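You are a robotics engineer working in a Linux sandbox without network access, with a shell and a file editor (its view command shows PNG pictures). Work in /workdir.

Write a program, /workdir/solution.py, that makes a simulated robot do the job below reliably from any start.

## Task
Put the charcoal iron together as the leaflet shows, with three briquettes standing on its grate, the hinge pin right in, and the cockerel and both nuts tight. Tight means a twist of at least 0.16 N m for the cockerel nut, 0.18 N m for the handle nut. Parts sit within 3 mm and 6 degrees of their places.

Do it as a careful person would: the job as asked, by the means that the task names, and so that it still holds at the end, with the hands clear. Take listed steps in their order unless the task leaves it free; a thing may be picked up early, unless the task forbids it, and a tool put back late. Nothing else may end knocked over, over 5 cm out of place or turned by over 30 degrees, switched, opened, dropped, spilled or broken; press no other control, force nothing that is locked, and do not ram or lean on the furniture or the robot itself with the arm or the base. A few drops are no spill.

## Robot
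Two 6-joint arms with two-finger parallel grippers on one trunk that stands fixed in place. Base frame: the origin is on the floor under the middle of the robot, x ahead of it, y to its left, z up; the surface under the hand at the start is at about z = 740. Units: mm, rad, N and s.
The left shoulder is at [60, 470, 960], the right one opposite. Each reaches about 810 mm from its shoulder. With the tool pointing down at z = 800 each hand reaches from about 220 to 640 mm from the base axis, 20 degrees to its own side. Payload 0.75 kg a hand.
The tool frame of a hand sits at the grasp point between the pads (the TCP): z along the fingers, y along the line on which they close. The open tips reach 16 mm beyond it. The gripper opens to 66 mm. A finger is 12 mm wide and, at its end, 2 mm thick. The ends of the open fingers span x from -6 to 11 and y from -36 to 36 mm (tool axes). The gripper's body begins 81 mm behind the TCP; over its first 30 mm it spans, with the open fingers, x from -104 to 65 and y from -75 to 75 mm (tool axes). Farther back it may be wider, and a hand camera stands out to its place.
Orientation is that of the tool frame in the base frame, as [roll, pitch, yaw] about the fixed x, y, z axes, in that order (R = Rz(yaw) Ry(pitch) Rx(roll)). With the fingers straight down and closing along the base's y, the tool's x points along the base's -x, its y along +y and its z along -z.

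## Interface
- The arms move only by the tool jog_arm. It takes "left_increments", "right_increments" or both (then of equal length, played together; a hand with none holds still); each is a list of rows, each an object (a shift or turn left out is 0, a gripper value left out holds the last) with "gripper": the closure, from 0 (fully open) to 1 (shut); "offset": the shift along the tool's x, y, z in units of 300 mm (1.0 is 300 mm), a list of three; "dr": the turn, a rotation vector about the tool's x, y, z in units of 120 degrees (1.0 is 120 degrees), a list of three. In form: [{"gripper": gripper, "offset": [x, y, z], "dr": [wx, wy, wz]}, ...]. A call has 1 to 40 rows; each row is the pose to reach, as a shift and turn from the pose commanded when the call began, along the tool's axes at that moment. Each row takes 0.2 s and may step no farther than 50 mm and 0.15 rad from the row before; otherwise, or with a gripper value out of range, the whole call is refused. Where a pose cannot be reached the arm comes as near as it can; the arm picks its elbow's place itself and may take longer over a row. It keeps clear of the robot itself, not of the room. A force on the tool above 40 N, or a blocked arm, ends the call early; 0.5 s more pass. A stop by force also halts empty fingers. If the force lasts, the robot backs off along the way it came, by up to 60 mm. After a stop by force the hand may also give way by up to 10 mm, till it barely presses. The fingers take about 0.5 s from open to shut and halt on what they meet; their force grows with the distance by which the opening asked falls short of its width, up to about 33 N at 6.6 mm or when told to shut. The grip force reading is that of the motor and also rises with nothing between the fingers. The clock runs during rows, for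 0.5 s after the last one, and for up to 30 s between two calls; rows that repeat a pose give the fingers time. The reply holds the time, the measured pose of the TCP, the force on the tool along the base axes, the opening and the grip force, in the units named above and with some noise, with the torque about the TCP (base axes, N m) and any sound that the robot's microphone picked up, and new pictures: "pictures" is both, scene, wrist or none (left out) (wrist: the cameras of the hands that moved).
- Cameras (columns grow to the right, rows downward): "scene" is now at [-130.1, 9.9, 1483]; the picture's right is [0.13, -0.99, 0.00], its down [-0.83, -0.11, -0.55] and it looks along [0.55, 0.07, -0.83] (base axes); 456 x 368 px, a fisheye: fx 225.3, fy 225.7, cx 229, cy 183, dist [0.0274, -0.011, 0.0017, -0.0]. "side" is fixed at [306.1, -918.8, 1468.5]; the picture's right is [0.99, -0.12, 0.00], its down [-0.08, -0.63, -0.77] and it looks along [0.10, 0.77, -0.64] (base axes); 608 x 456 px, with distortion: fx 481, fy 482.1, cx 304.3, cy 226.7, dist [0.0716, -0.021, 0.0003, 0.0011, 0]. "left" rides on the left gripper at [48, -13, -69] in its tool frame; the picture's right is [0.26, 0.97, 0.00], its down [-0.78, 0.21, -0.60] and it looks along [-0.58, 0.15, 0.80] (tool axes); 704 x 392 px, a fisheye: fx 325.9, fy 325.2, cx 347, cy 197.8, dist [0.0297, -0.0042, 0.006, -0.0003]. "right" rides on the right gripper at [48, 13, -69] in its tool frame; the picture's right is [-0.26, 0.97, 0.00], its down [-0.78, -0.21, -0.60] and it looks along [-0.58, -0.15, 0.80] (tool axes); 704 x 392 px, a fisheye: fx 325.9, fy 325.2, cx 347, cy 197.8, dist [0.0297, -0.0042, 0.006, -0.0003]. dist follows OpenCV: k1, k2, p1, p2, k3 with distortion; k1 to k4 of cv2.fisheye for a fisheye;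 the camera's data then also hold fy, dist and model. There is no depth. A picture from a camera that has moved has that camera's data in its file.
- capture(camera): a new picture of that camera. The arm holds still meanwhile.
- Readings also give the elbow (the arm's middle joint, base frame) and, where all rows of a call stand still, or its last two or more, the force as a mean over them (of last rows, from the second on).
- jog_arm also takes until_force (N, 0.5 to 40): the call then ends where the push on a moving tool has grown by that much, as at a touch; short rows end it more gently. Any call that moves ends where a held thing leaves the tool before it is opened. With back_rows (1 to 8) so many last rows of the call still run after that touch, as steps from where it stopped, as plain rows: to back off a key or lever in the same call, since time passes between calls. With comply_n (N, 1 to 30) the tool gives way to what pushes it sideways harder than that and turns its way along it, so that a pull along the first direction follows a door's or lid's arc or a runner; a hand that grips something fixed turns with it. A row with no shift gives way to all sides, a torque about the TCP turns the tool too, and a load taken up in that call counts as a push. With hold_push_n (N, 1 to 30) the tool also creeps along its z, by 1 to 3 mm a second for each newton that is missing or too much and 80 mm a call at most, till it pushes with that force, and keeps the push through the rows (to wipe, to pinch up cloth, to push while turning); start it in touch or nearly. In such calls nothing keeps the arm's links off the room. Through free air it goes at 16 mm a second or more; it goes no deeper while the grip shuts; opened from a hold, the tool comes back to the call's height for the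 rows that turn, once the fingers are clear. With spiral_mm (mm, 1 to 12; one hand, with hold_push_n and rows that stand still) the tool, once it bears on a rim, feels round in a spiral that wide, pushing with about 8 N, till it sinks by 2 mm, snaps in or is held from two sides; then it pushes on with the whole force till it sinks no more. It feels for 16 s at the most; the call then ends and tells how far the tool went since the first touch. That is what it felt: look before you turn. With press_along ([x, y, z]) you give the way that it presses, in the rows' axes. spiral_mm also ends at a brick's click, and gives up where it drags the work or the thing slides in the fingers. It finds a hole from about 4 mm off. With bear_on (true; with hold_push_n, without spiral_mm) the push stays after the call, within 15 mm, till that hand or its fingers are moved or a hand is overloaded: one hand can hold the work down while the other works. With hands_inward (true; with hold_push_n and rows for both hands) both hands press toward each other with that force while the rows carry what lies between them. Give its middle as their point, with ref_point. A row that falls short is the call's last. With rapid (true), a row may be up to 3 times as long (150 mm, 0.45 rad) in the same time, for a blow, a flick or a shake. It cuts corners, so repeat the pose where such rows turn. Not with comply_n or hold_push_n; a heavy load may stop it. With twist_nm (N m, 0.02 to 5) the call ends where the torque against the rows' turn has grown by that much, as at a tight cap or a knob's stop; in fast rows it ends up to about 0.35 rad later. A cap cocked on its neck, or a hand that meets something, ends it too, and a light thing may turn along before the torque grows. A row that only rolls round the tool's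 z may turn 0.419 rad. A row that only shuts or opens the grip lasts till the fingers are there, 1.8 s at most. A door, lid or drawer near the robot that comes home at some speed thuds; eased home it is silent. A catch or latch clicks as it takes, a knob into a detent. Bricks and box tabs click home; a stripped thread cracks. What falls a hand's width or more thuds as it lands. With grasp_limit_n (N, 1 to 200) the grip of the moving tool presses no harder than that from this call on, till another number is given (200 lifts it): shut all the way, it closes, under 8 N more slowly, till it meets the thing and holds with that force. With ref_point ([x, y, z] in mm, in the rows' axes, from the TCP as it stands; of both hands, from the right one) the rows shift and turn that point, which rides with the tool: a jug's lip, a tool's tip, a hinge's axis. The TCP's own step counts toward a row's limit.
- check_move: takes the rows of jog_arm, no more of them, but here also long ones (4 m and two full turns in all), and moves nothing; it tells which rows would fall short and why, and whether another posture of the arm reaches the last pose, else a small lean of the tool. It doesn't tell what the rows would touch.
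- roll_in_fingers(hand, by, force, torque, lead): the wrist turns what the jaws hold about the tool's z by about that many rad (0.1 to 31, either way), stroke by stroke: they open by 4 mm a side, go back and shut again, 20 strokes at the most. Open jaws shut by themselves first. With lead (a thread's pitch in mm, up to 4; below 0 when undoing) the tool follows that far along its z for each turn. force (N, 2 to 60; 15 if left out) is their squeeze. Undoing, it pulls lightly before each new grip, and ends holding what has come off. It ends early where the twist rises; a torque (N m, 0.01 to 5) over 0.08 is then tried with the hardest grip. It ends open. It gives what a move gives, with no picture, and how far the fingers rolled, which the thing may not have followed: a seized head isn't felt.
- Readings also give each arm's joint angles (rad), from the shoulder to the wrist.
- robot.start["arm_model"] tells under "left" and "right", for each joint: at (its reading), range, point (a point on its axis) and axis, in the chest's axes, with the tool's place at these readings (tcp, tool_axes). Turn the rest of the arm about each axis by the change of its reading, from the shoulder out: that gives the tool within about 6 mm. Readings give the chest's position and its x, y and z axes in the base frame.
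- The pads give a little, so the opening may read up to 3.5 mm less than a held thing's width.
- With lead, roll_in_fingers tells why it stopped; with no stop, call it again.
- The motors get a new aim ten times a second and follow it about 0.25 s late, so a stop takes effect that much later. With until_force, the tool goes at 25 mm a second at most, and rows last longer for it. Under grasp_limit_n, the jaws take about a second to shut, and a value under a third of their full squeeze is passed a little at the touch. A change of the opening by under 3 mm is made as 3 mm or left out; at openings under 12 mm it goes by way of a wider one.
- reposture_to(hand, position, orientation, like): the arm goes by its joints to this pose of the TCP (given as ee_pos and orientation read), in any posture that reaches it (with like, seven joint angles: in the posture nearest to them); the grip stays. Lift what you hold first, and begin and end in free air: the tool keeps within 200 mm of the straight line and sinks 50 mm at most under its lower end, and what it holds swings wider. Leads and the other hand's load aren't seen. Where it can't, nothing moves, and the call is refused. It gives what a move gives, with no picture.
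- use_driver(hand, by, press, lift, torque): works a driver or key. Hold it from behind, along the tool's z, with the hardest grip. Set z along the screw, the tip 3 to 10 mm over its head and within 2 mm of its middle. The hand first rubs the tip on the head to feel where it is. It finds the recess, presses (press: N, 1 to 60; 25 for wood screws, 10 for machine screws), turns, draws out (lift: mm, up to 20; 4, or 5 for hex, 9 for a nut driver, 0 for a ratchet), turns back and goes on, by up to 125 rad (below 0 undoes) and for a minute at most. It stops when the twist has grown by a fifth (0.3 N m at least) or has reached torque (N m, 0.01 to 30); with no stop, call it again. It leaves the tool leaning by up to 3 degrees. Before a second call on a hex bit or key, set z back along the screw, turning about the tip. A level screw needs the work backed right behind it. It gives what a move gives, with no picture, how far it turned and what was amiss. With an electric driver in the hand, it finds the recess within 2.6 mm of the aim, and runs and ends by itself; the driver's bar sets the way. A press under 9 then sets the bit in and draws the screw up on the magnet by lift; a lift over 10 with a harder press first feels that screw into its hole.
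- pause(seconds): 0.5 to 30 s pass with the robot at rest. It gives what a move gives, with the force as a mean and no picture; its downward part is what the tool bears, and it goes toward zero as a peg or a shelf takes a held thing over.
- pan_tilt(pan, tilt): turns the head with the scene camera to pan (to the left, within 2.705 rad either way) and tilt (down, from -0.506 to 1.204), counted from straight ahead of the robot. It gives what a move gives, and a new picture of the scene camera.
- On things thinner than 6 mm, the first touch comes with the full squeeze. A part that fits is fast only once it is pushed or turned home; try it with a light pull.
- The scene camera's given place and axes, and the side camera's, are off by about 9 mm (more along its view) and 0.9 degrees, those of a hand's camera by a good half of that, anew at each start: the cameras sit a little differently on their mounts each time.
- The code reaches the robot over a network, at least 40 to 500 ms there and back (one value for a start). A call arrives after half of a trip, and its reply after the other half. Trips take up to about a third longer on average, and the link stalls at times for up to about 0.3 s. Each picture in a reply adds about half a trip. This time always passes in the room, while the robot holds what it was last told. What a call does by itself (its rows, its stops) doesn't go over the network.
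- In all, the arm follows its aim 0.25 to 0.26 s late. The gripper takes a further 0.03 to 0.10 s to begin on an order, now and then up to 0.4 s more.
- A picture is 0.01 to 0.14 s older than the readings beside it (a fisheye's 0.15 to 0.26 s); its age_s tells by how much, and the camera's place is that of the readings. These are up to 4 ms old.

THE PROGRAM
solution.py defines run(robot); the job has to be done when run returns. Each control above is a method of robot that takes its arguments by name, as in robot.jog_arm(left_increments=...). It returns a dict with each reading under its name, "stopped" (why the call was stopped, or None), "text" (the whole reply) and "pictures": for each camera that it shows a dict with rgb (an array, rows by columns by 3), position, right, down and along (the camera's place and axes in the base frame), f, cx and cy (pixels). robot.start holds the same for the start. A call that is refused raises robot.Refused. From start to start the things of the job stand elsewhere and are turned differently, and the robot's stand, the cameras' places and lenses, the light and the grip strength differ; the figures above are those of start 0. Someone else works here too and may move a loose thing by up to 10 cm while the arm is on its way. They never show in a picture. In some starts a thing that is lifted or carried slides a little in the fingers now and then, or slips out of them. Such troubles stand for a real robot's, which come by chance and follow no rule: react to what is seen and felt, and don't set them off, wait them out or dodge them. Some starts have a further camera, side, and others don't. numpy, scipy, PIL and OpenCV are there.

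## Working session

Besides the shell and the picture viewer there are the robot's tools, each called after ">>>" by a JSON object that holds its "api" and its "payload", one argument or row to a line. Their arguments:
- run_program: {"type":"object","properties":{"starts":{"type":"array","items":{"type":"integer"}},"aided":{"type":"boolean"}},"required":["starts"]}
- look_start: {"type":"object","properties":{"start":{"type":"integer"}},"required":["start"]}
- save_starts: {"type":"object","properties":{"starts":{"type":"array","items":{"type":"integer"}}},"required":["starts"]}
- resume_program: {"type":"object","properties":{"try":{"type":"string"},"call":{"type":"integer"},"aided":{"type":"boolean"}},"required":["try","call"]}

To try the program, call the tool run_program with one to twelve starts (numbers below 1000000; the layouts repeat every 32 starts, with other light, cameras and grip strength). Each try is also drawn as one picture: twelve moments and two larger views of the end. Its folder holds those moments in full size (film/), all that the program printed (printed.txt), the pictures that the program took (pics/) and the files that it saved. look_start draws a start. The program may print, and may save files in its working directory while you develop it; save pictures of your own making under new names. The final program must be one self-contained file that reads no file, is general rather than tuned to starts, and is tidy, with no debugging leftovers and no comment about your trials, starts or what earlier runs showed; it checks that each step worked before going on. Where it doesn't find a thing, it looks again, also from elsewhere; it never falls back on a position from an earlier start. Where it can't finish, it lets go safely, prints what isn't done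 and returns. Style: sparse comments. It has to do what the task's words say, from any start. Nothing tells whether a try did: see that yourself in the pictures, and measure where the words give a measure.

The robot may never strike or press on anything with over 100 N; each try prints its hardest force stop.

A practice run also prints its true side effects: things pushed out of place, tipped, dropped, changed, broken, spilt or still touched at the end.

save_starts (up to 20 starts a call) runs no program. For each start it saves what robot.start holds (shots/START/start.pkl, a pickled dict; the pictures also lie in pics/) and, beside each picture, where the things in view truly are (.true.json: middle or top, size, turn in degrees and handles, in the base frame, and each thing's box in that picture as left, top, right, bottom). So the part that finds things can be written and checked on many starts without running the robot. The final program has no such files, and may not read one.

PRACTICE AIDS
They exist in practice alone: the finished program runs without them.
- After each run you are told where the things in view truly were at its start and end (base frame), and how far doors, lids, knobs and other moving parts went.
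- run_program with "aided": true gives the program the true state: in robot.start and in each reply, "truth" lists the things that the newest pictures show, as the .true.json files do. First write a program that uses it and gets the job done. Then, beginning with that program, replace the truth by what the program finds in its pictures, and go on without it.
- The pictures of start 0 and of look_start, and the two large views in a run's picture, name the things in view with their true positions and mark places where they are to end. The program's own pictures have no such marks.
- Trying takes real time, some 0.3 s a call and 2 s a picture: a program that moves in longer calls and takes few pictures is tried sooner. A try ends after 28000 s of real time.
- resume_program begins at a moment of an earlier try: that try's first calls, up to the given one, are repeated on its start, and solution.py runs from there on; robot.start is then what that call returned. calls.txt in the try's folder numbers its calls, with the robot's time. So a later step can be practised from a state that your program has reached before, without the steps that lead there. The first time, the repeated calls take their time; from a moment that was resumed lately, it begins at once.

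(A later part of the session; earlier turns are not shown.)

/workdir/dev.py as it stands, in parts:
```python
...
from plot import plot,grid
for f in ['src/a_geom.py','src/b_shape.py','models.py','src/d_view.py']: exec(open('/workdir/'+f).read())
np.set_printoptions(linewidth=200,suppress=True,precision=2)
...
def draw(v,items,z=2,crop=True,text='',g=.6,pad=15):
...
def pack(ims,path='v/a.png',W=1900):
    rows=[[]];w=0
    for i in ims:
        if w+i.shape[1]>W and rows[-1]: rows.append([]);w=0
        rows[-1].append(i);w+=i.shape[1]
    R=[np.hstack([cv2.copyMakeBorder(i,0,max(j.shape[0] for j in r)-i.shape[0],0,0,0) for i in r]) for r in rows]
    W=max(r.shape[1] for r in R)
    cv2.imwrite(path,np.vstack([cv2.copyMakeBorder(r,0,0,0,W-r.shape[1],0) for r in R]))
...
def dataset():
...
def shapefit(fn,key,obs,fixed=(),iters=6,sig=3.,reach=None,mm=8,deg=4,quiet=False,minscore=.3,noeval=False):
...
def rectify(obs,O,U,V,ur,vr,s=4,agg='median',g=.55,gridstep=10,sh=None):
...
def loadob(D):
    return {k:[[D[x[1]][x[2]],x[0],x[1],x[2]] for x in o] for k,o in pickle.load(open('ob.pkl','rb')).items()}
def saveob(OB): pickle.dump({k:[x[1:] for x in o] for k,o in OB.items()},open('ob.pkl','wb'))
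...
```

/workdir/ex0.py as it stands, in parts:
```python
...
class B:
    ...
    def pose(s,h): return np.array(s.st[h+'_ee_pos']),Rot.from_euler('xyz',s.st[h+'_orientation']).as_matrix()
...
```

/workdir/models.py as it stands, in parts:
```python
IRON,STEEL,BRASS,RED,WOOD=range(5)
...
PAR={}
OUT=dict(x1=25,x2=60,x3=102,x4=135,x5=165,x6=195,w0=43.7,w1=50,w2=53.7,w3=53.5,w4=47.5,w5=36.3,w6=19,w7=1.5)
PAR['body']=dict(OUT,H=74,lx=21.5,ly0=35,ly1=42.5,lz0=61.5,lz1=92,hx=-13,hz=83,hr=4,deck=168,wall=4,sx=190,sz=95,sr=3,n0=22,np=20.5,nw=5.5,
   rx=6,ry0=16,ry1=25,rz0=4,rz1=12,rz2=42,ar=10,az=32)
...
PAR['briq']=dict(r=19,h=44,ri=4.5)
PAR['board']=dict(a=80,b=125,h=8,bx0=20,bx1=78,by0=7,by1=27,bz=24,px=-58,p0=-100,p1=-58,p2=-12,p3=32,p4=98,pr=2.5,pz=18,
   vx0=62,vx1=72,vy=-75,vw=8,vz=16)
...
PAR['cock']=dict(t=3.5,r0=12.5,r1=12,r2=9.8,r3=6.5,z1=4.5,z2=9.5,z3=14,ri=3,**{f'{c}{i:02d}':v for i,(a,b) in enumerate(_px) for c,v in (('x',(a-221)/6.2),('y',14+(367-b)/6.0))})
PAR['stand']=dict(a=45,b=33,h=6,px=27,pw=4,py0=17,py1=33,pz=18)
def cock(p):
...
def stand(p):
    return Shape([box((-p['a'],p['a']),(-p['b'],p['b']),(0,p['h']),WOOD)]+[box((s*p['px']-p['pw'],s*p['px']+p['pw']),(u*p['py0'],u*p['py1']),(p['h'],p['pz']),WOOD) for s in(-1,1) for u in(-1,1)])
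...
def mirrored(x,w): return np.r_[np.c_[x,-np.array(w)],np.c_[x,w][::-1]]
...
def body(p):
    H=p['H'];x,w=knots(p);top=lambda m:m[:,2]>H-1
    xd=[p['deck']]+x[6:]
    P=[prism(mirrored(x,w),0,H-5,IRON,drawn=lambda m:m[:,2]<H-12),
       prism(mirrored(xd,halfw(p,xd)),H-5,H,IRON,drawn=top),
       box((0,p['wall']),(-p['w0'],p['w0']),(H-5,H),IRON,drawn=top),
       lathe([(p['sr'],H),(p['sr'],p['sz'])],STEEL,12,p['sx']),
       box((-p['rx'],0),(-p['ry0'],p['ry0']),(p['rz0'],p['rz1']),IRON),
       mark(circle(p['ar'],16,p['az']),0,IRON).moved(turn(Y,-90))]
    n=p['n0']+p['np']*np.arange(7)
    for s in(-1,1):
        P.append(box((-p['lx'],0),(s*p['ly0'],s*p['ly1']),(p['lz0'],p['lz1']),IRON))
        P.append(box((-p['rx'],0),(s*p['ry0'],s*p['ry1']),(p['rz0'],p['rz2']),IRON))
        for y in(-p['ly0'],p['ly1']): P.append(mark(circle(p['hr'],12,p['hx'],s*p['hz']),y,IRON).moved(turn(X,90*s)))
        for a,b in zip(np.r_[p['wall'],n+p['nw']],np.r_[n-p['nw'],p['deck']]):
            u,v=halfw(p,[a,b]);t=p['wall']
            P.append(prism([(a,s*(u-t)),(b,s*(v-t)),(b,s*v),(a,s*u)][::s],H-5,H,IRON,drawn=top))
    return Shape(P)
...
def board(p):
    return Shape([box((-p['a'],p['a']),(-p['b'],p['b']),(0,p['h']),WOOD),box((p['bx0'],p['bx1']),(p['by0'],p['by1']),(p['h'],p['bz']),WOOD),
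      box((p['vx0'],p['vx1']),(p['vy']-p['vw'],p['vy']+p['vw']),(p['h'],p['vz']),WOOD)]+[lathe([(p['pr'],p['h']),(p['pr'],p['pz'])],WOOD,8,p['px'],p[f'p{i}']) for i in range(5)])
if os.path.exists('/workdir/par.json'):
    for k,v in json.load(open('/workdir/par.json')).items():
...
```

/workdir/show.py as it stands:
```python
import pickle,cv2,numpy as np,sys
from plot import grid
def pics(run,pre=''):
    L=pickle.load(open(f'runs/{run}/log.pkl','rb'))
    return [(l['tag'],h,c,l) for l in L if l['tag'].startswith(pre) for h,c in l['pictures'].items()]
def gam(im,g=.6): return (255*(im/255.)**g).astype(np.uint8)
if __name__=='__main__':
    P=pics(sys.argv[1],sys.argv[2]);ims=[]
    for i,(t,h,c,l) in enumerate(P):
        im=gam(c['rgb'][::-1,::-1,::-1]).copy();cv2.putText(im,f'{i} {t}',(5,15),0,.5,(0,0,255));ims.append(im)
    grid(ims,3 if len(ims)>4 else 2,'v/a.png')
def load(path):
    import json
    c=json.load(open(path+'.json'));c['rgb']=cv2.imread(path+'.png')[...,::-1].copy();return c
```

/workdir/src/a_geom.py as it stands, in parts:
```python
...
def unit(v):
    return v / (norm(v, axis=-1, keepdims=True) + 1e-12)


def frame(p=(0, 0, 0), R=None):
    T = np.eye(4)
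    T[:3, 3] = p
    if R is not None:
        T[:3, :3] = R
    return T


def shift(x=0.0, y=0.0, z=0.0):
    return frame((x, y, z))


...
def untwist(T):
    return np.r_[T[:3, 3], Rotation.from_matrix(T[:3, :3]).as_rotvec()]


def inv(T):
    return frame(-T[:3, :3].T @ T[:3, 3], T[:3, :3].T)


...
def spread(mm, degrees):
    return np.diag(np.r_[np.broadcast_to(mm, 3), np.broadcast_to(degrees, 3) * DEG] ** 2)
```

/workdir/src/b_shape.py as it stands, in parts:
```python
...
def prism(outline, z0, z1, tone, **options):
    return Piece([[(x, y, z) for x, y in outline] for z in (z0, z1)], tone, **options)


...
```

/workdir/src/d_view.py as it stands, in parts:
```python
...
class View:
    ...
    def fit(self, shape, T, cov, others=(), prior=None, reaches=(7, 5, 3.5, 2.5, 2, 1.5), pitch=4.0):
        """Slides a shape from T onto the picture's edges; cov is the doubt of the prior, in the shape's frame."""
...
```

View /workdir/v/a.png

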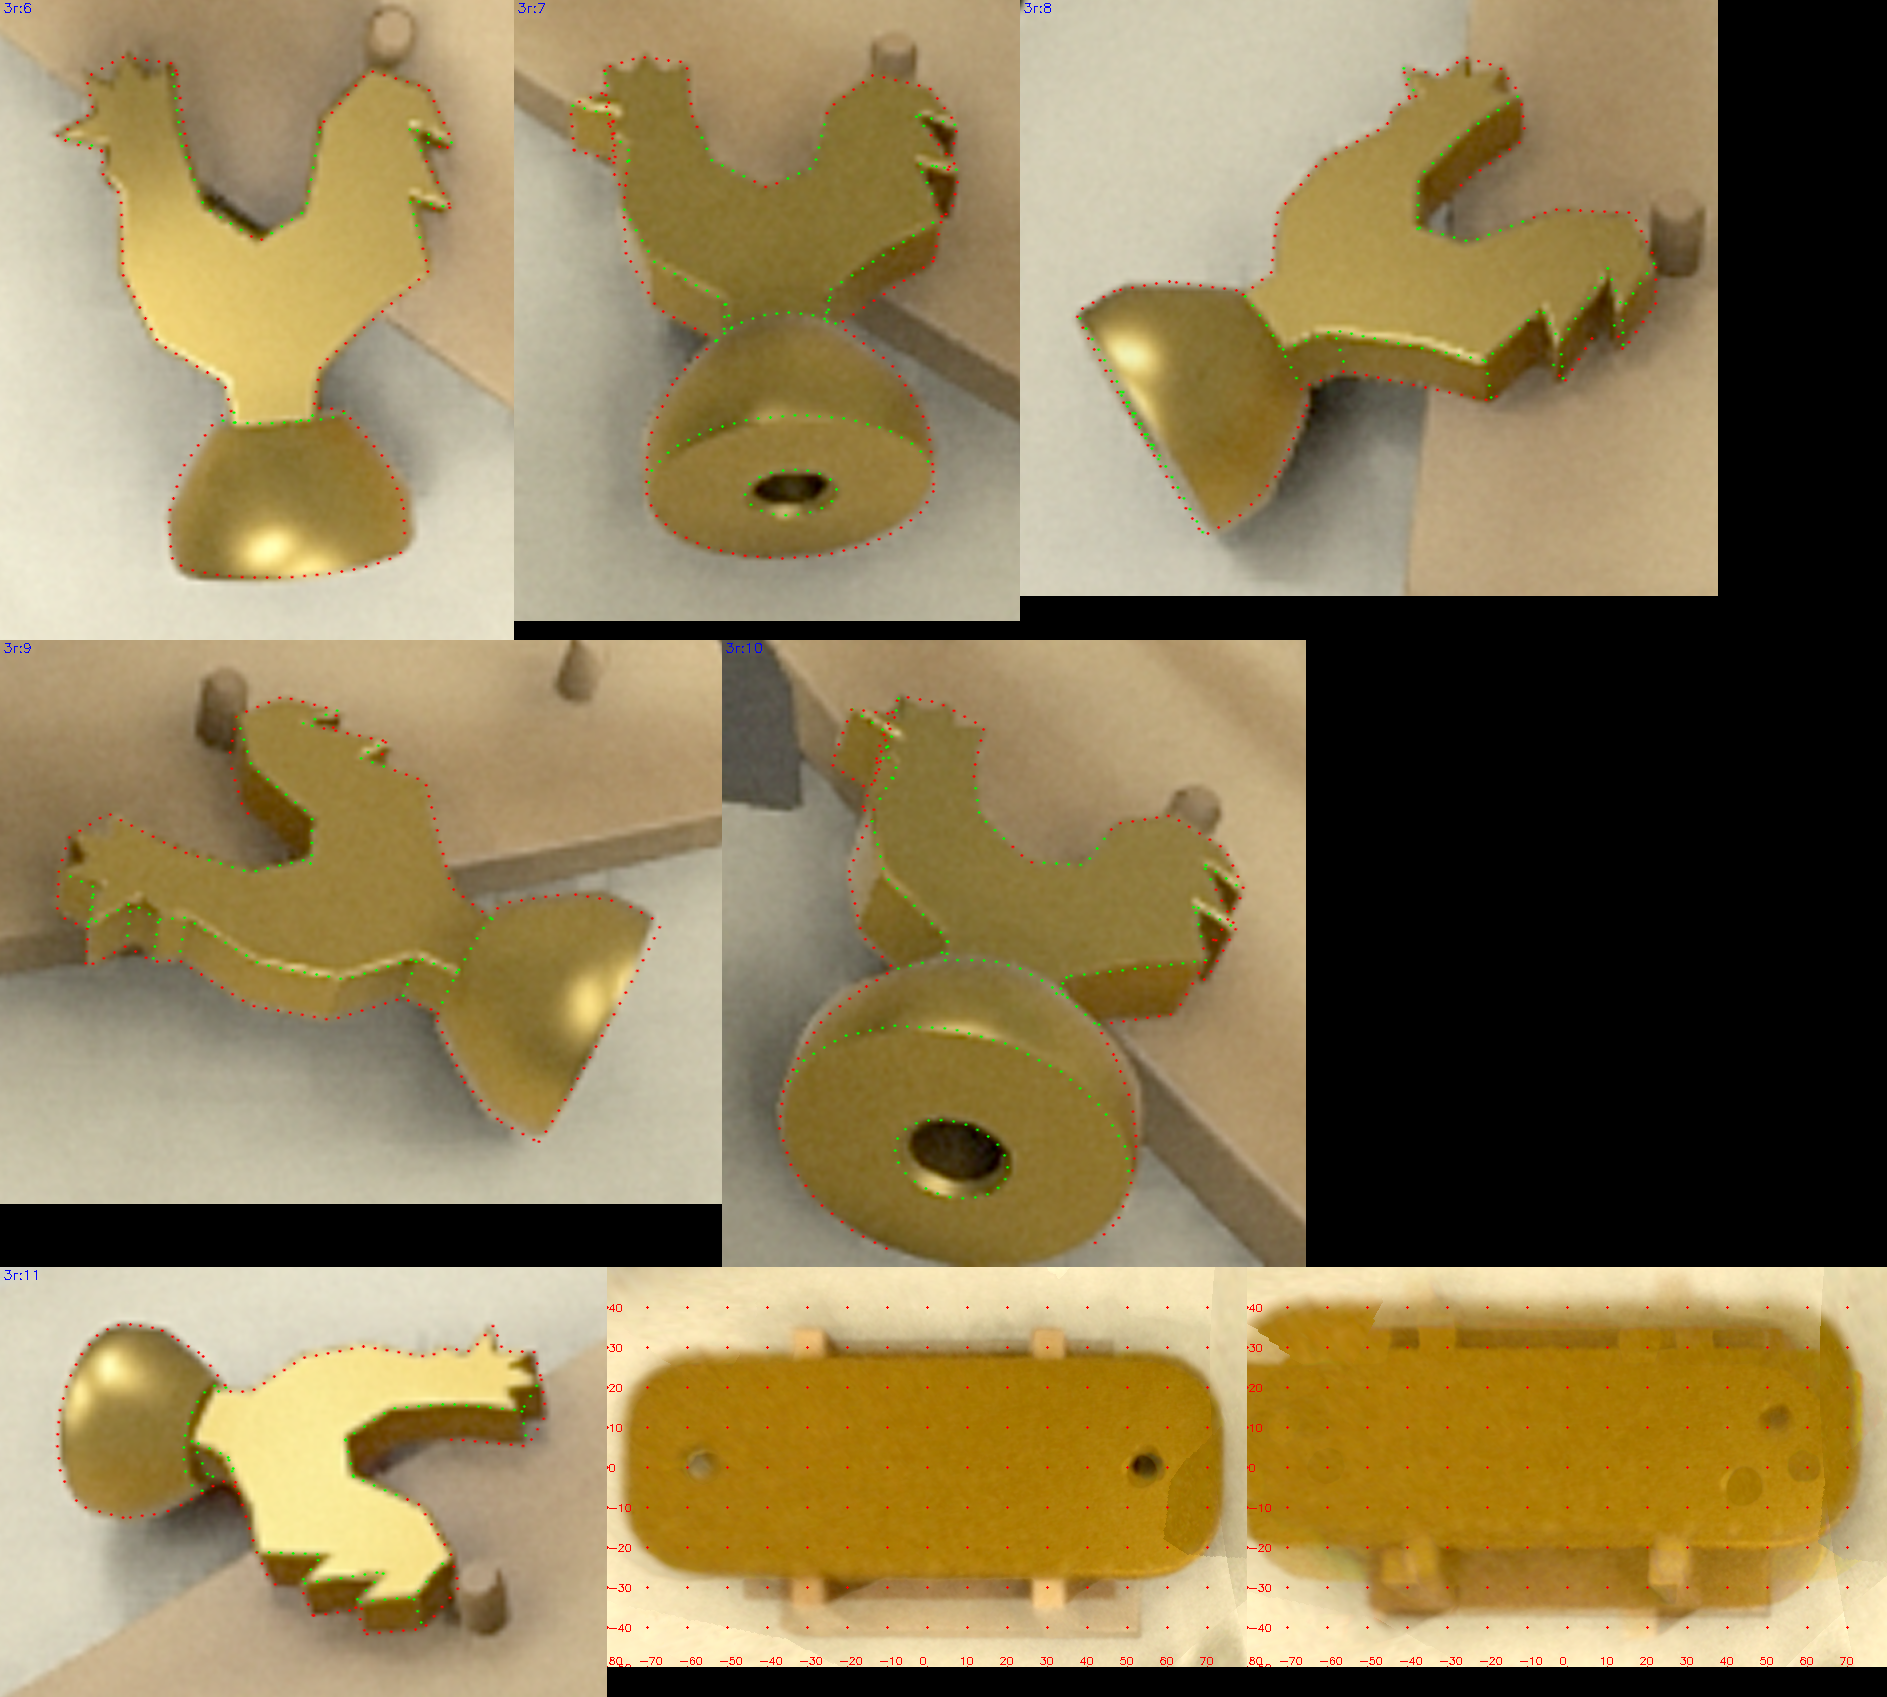

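```bash
cd /workdir && cat > t1.py <<'E'
exec(open('dev.py').read())
D=dataset();OB=loadob(D)
ims=[]
# board frame from the read camera poses, shifted so that the pin fits
for o in OB['pin']:
    if o[2]=='7r' or o[3] in (14,17):
        v=o[0];Tw=v.pose@o[1]
        ax=Tw[:3,2];R=np.c_[ax,unit(np.cross(Z,ax)),np.cross(ax,unit(np.cross(Z,ax)))]
        T=inv(v.pose)@frame(Tw[:3,3],R)
        ims.append(rectify([[v,T]],(0,0,-8),X,Y,(-80,130),(-60,240),s=2.8,gridstep=20))
pack(ims)
E
python3 t1.py
```

```text
(no output)
```

View /workdir/v/a.png

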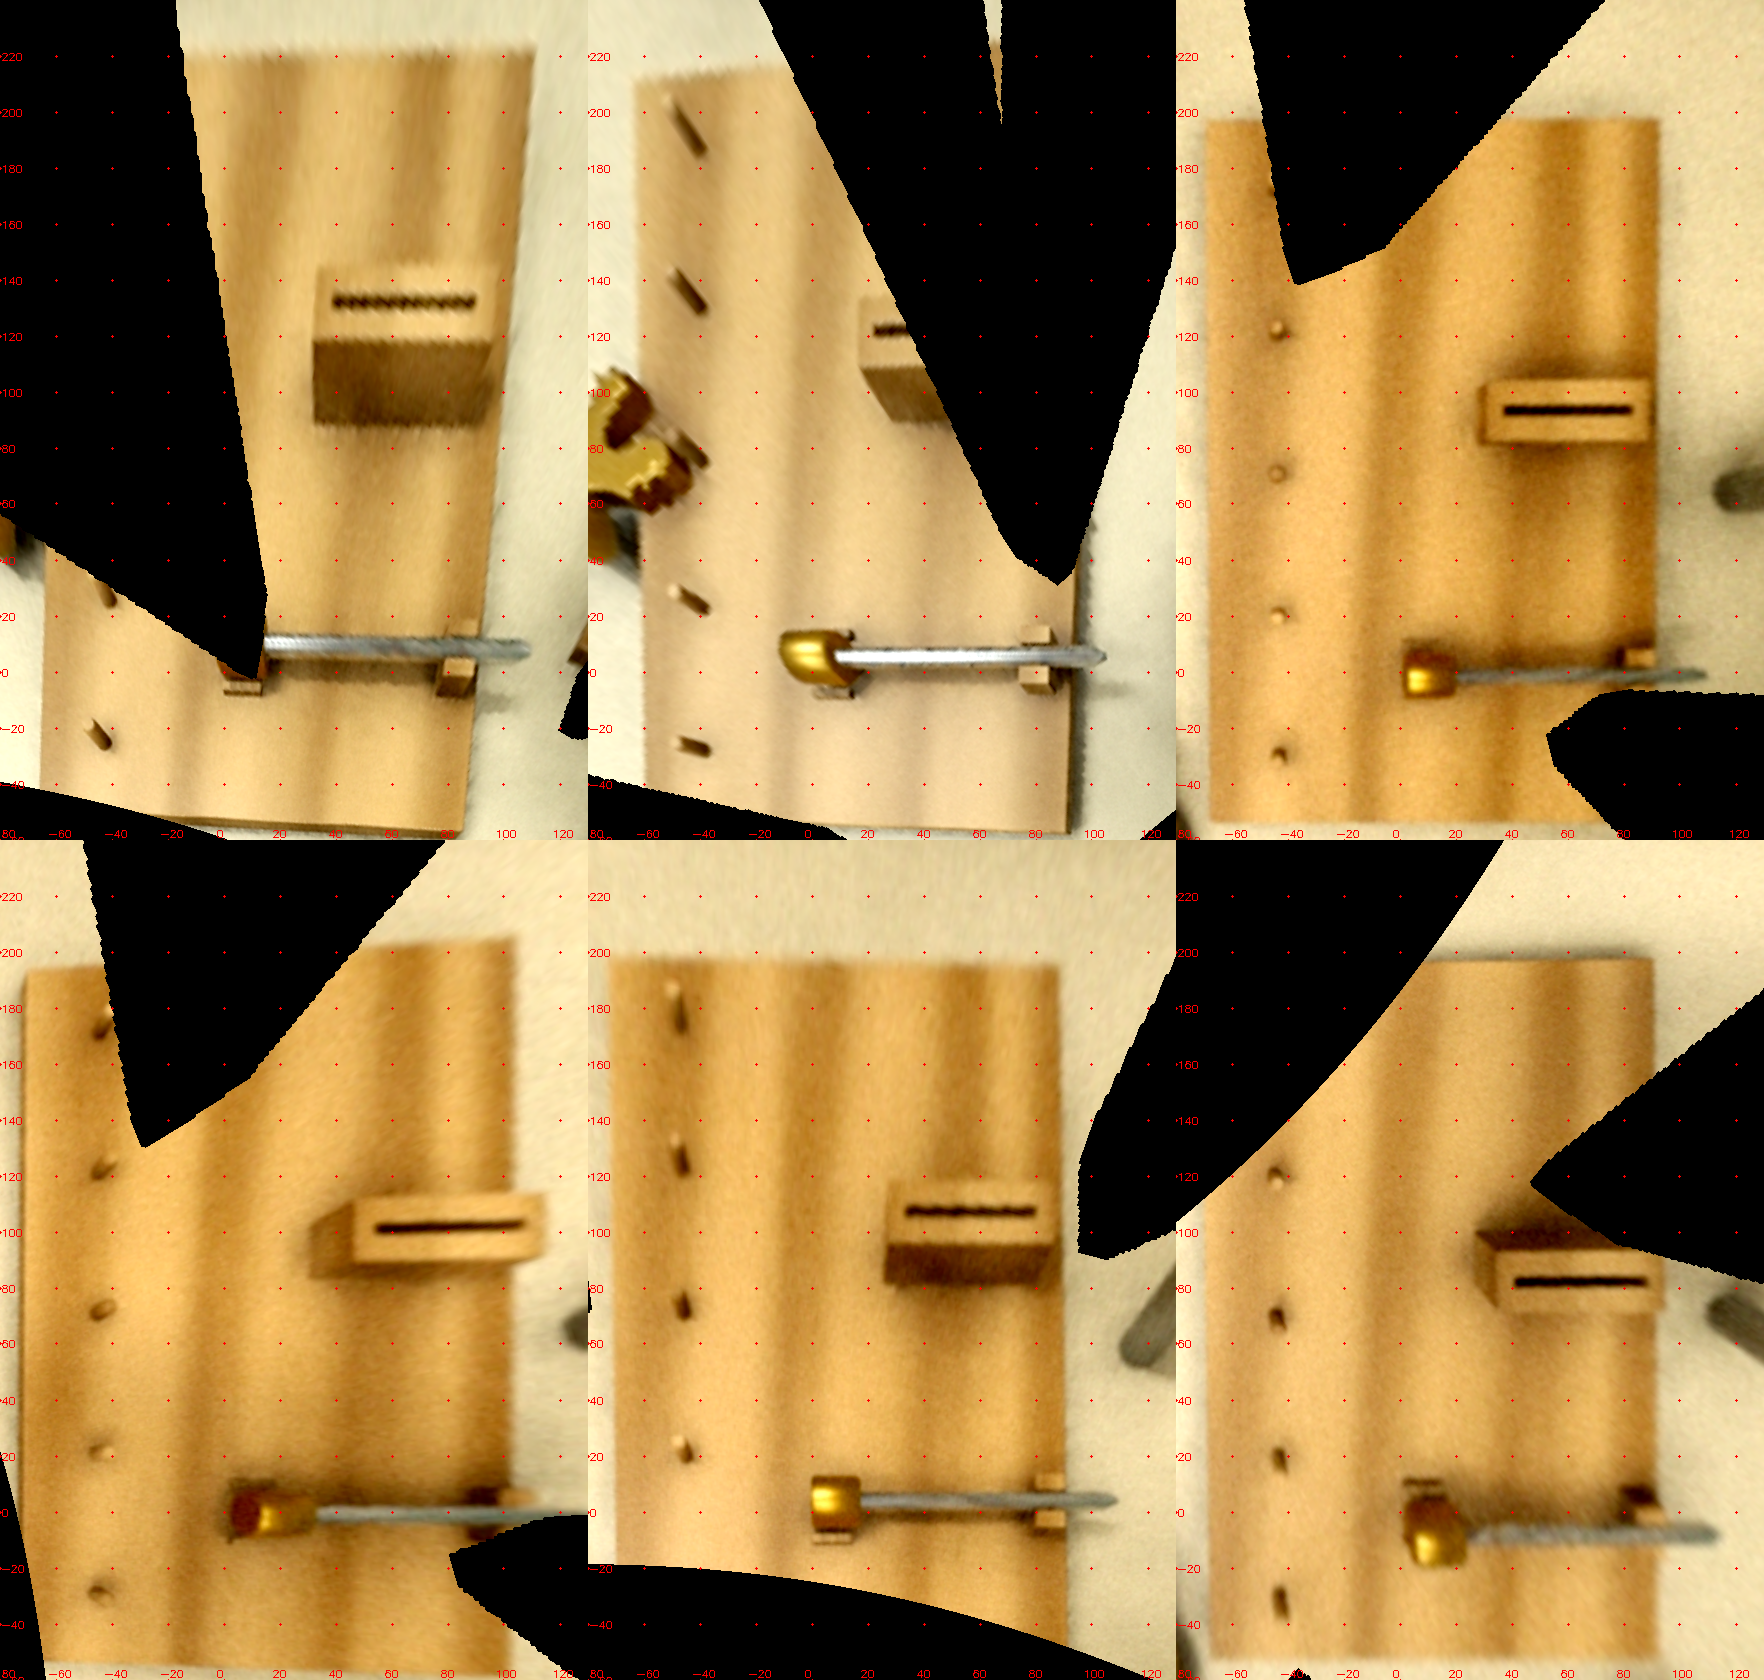

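```bash
cd /workdir && python3 - <<'E'
s=open('models.py').read()
import re
a=s.index("PAR['board']");b=s.index("_px=")
s=s[:a]+"PAR['board']=dict(a=80,b=125,h=8,bx0=17,bx1=76,by0=10,by1=31,bz=24,px=-55,p0=-100,p1=-50,p2=0,p3=50,p4=100,pr=2.3,pz=16,vx0=67,vx1=78,vy=-72,vw=8,vz=17)\n"+s[b:]
s=s.replace("PAR['stand']=dict(a=45,b=33,h=6,px=27,pw=4,py0=17,py1=33,pz=18)","PAR['stand']=dict(a=50,b=35,h=6,px=30,pw=4,py0=27.5,py1=35,pz=21)")
s=s.replace("P=[prism(mirrored(x,w),0,H-5,IRON,drawn=lambda m:m[:,2]<H-12),","P=[prism(mirrored(x,w),p['sole'],H-5,IRON,drawn=lambda m:m[:,2]<H-12),prism(mirrored(x,w),0,p['sole'],IRON,drawn=False),")
s=s.replace("PAR['body']=dict(OUT,","PAR['body']=dict(OUT,sole=4,")
open('models.py','w').write(s)
import json
P=json.load(open('par.json'));b=P['body']
if 'sole' not in b:
    for k in ('H','lz0','lz1','hz','rz0','rz1','rz2','az'): b[k]+=4
    b['sz']=95;b['sole']=4
json.dump(P,open('par.json','w'))
E
cat > t1.py <<'E'
exec(open('dev.py').read())
D=dataset();OB=loadob(D)
ims=[]
o2=[]
for o in OB['pin']:
    v=o[0];Tw=v.pose@o[1]
    ax=Tw[:3,2];R=np.c_[ax,unit(np.cross(Z,ax)),np.cross(ax,unit(np.cross(Z,ax)))]
    T=inv(v.pose)@frame(Tw[:3,3],R)@shift(12,72,-16)
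    f=v.fit(board(PAR['board']),T,spread(8,4),reaches=(14,12,10,8,7,5,3.5,2.5,2,1.5,1.5));o2.append([v,f.T,o[2],o[3]])
OB['board']=o2
shapefit(board,'board',o2,fixed=('h','b'),minscore=.2)
for o,p in zip(o2,OB['pin']): print(untwist(inv(o[1])@p[1])[:3],(inv(o[1])@p[1])[:3,2])
ims+=[draw(o[0],[(board(PAR['board']),o[1])],z=1,text=f'{o[2]}:{o[3]}') for o in o2[::2]]
o3=[[o[0],o[1]@shift(z=-18),o[2],o[3]] for o in OB['shield']]
ims+=[draw(o[0],[(stand(PAR['stand']),o[1])],z=2,text=f'{o[2]}:{o[3]}') for o in o3[3:]]
pack(ims);saveob(OB)
print(OB.keys(),[(o[2],o[3]) for o in OB['body']])
ims=[]
for o in OB['body']:
    if o[2]=='7r': ims.append(draw(o[0],[(body(PAR['body']),o[1]@shift(z=-4))],z=2,text=f'{o[2]}:{o[3]}',g=.45))
pack(ims,'v/b.png')
E
python3 t1.py
```

```text
board a=79.98 bx0=15.46 bx1=73.46(0.5) by0=10.24 by1=30.21 bz=23.70 px=-54.92 p0=-100.36(0.3) p1=-50.18(0.4) p2=-0.10(0.5) p3=50.30(0.5) p4=100.50(0.7) pr=2.72 pz=17.32(0.4) vx0=65.77(0.3) vx1=76.63(0.3) vy=-70.13 vw=8.95 vz=16.13(0.3)
  scores [0.28 0.71 0.75 0.77 0.75 0.6  0.68 0.74 0.73 0.68]
[ -5.4  -69.28  -0.44] [1.   0.02 0.  ]
[-11.21 -71.19  15.56] [1.   0.   0.03]
[-10.3  -75.47  19.03] [ 1.    0.07 -0.04]
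[ -9.71 -66.75  22.88] [ 1.   -0.05 -0.08]
[-10.57 -71.27  14.92] [1.   0.01 0.01]
[-11.22 -72.46  16.35] [ 0.99  0.05 -0.09]
[-11.26 -69.97  16.84] [ 1.   -0.   -0.01]
[ -8.83 -70.57  12.99] [ 1.    0.01 -0.07]
[-11.12 -69.27  14.15] [ 1.   -0.01  0.02]
[-11.17 -70.97  16.27] [ 1.   -0.01 -0.01]
dict_keys(['lid', 'body', 'grate', 'shutter', 'pin', 'shield', 'handle', 'nut', 'sleeve', 'cock', 'board']) [('3a', 0), ('3a', 1), ('3a', 2), ('3a', 4), ('3a', 5), ('3a', 6), ('8', 0), ('8', 2), ('8', 3), ('7r', 1), ('7r', 3), ('7r', 5), ('7r', 6)]
```

View /workdir/v/a.png

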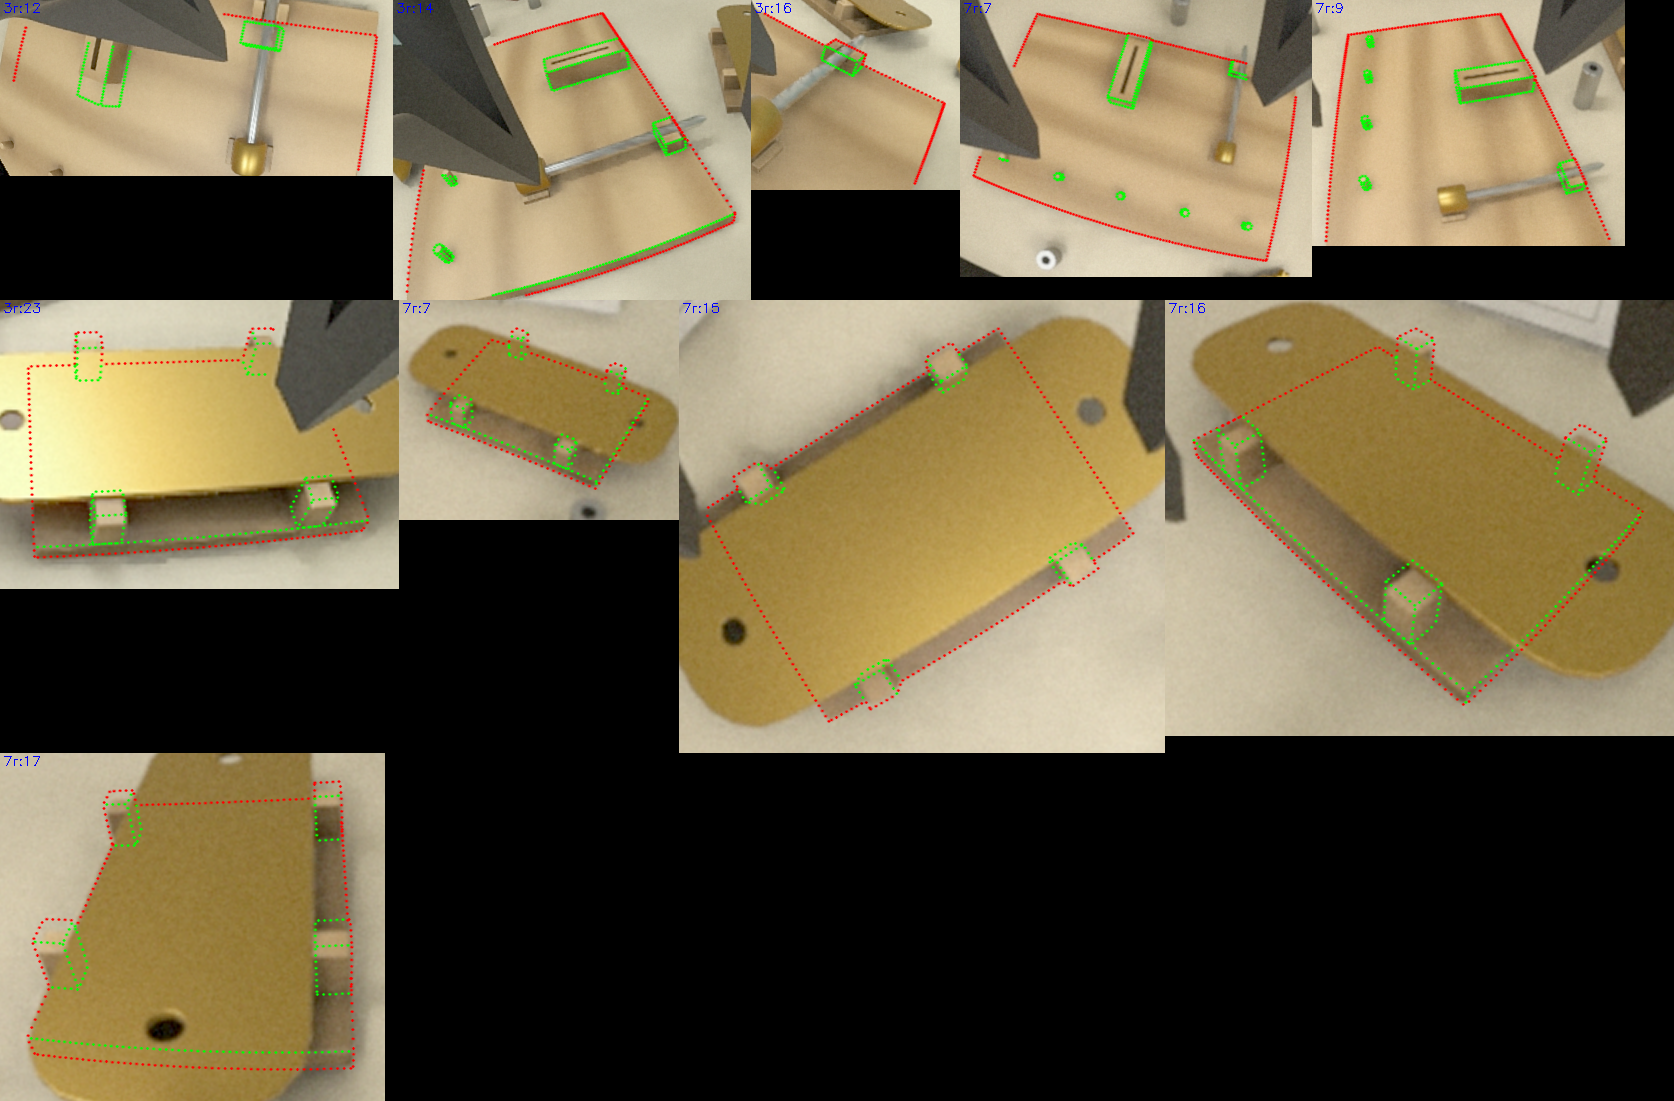

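View /workdir/v/b.png

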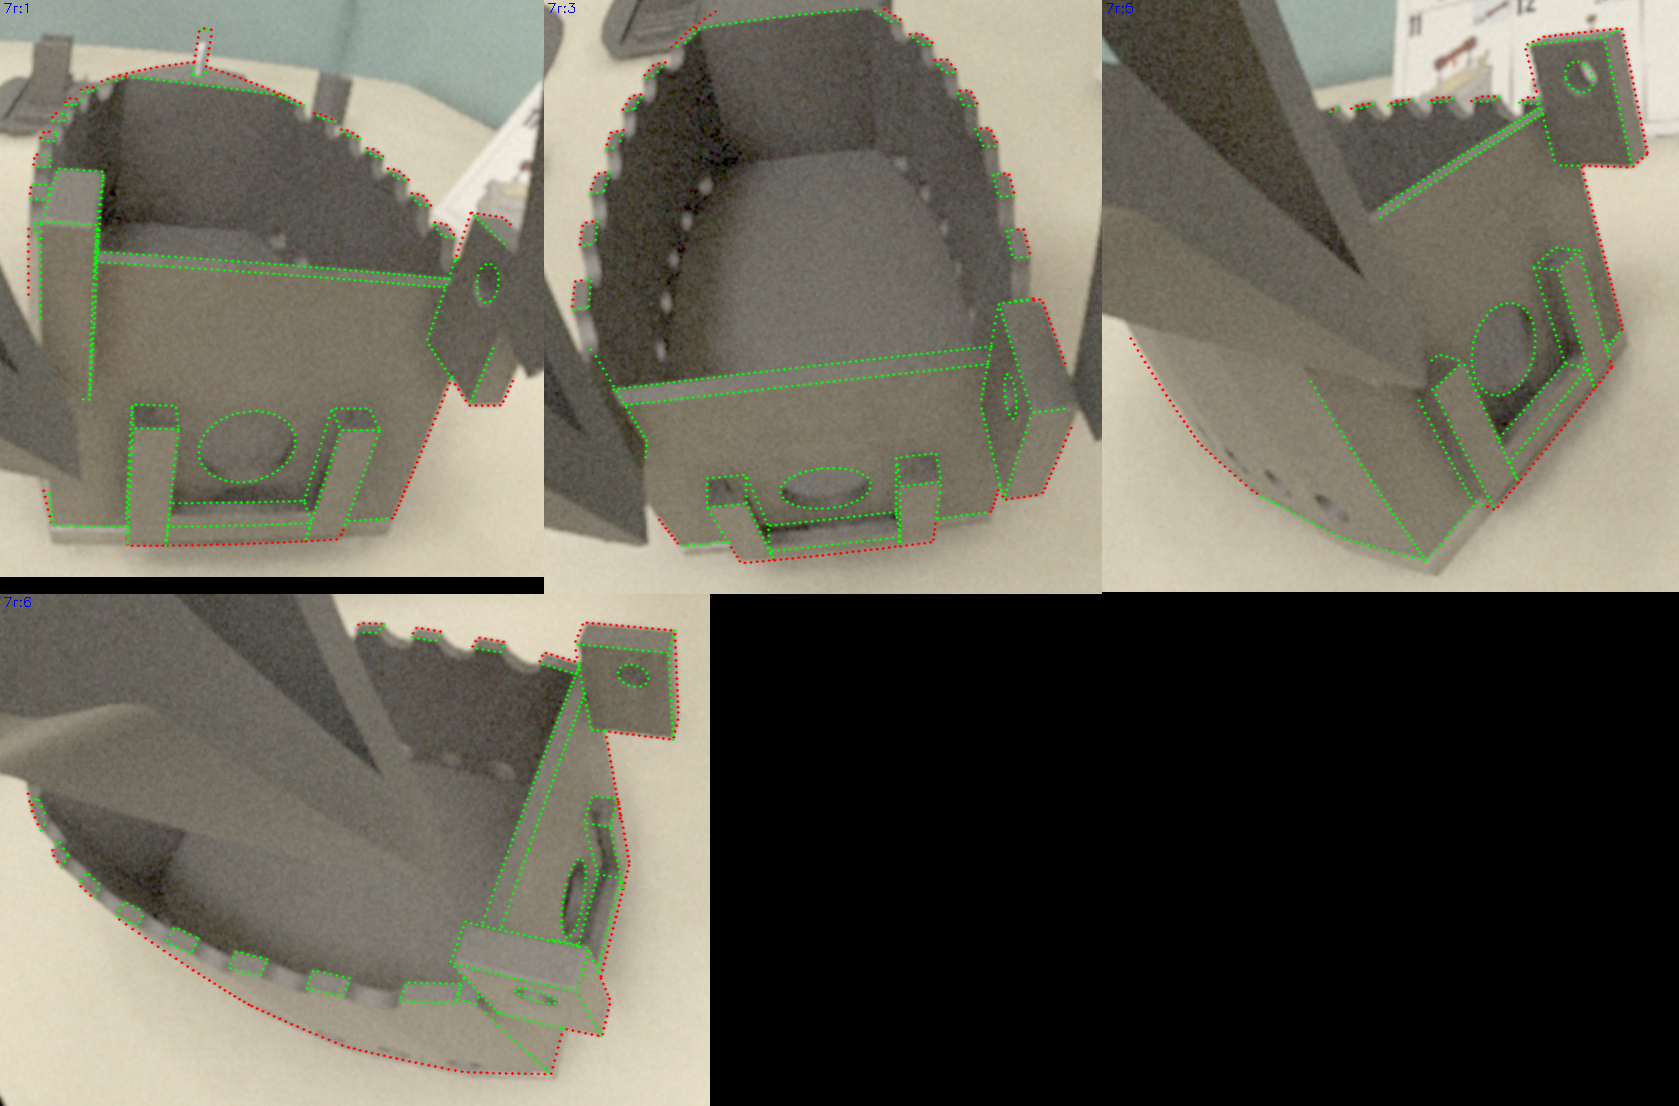

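```bash
cd /workdir && python3 - <<'E'
s=open('models.py').read()
s=s.replace("prism(mirrored(x,w),0,p['sole'],IRON,drawn=False),","prism(mirrored(x,w),0,p['sole'],STEEL,drawn=lambda m:m[:,2]<1),")
s=s.replace("pz=21)","pz=19)")
open('models.py','w').write(s)
import json
P=json.load(open('par.json'));b=P['body']
for k in ('H','lz0','lz1','hz','rz0','rz1','rz2','az'): b[k]+=1
b['sz']=91;b['sole']=5
json.dump(P,open('par.json','w'))
E
cat > t1.py <<'E'
exec(open('dev.py').read())
D=dataset();OB=loadob(D)
for o in OB['body']: o[1]=o[1]@shift(z=-5)
shapefit(body,'body',OB['body'],fixed=[k for k in OUT],reach=2.5,iters=8)
saveob(OB)
ims=[]
for o in OB['body']:
    ims.append(draw(o[0],[(body(PAR['body']),o[1])],z=2 if o[2]=='7r' else 1.5,text=f'{o[2]}:{o[3]}',g=.45))
pack(ims,'v/b.png')
E
python3 t1.py
```

```text
body sole=2.53 H=72.98 lx=21.63 ly0=34.16 ly1=41.70 lz0=59.69 lz1=89.73 hx=-12.92 hz=81.42(0.3) hr=3.64 deck=166.67 wall=4.05 sx=188.79(0.4) sz=87.18(0.6) sr=2.76 n0=21.03 np=20.96 nw=6.03 rx=7.21 ry0=16.98 ry1=25.99 rz0=4.27(0.4) rz1=11.25(0.3) rz2=41.10(0.3) ar=11.03 az=29.22(0.3)
  scores [0.72 0.71 0.54 0.68 0.54 0.57 0.5  0.61 0.58 0.49 0.48 0.52 0.53]
```

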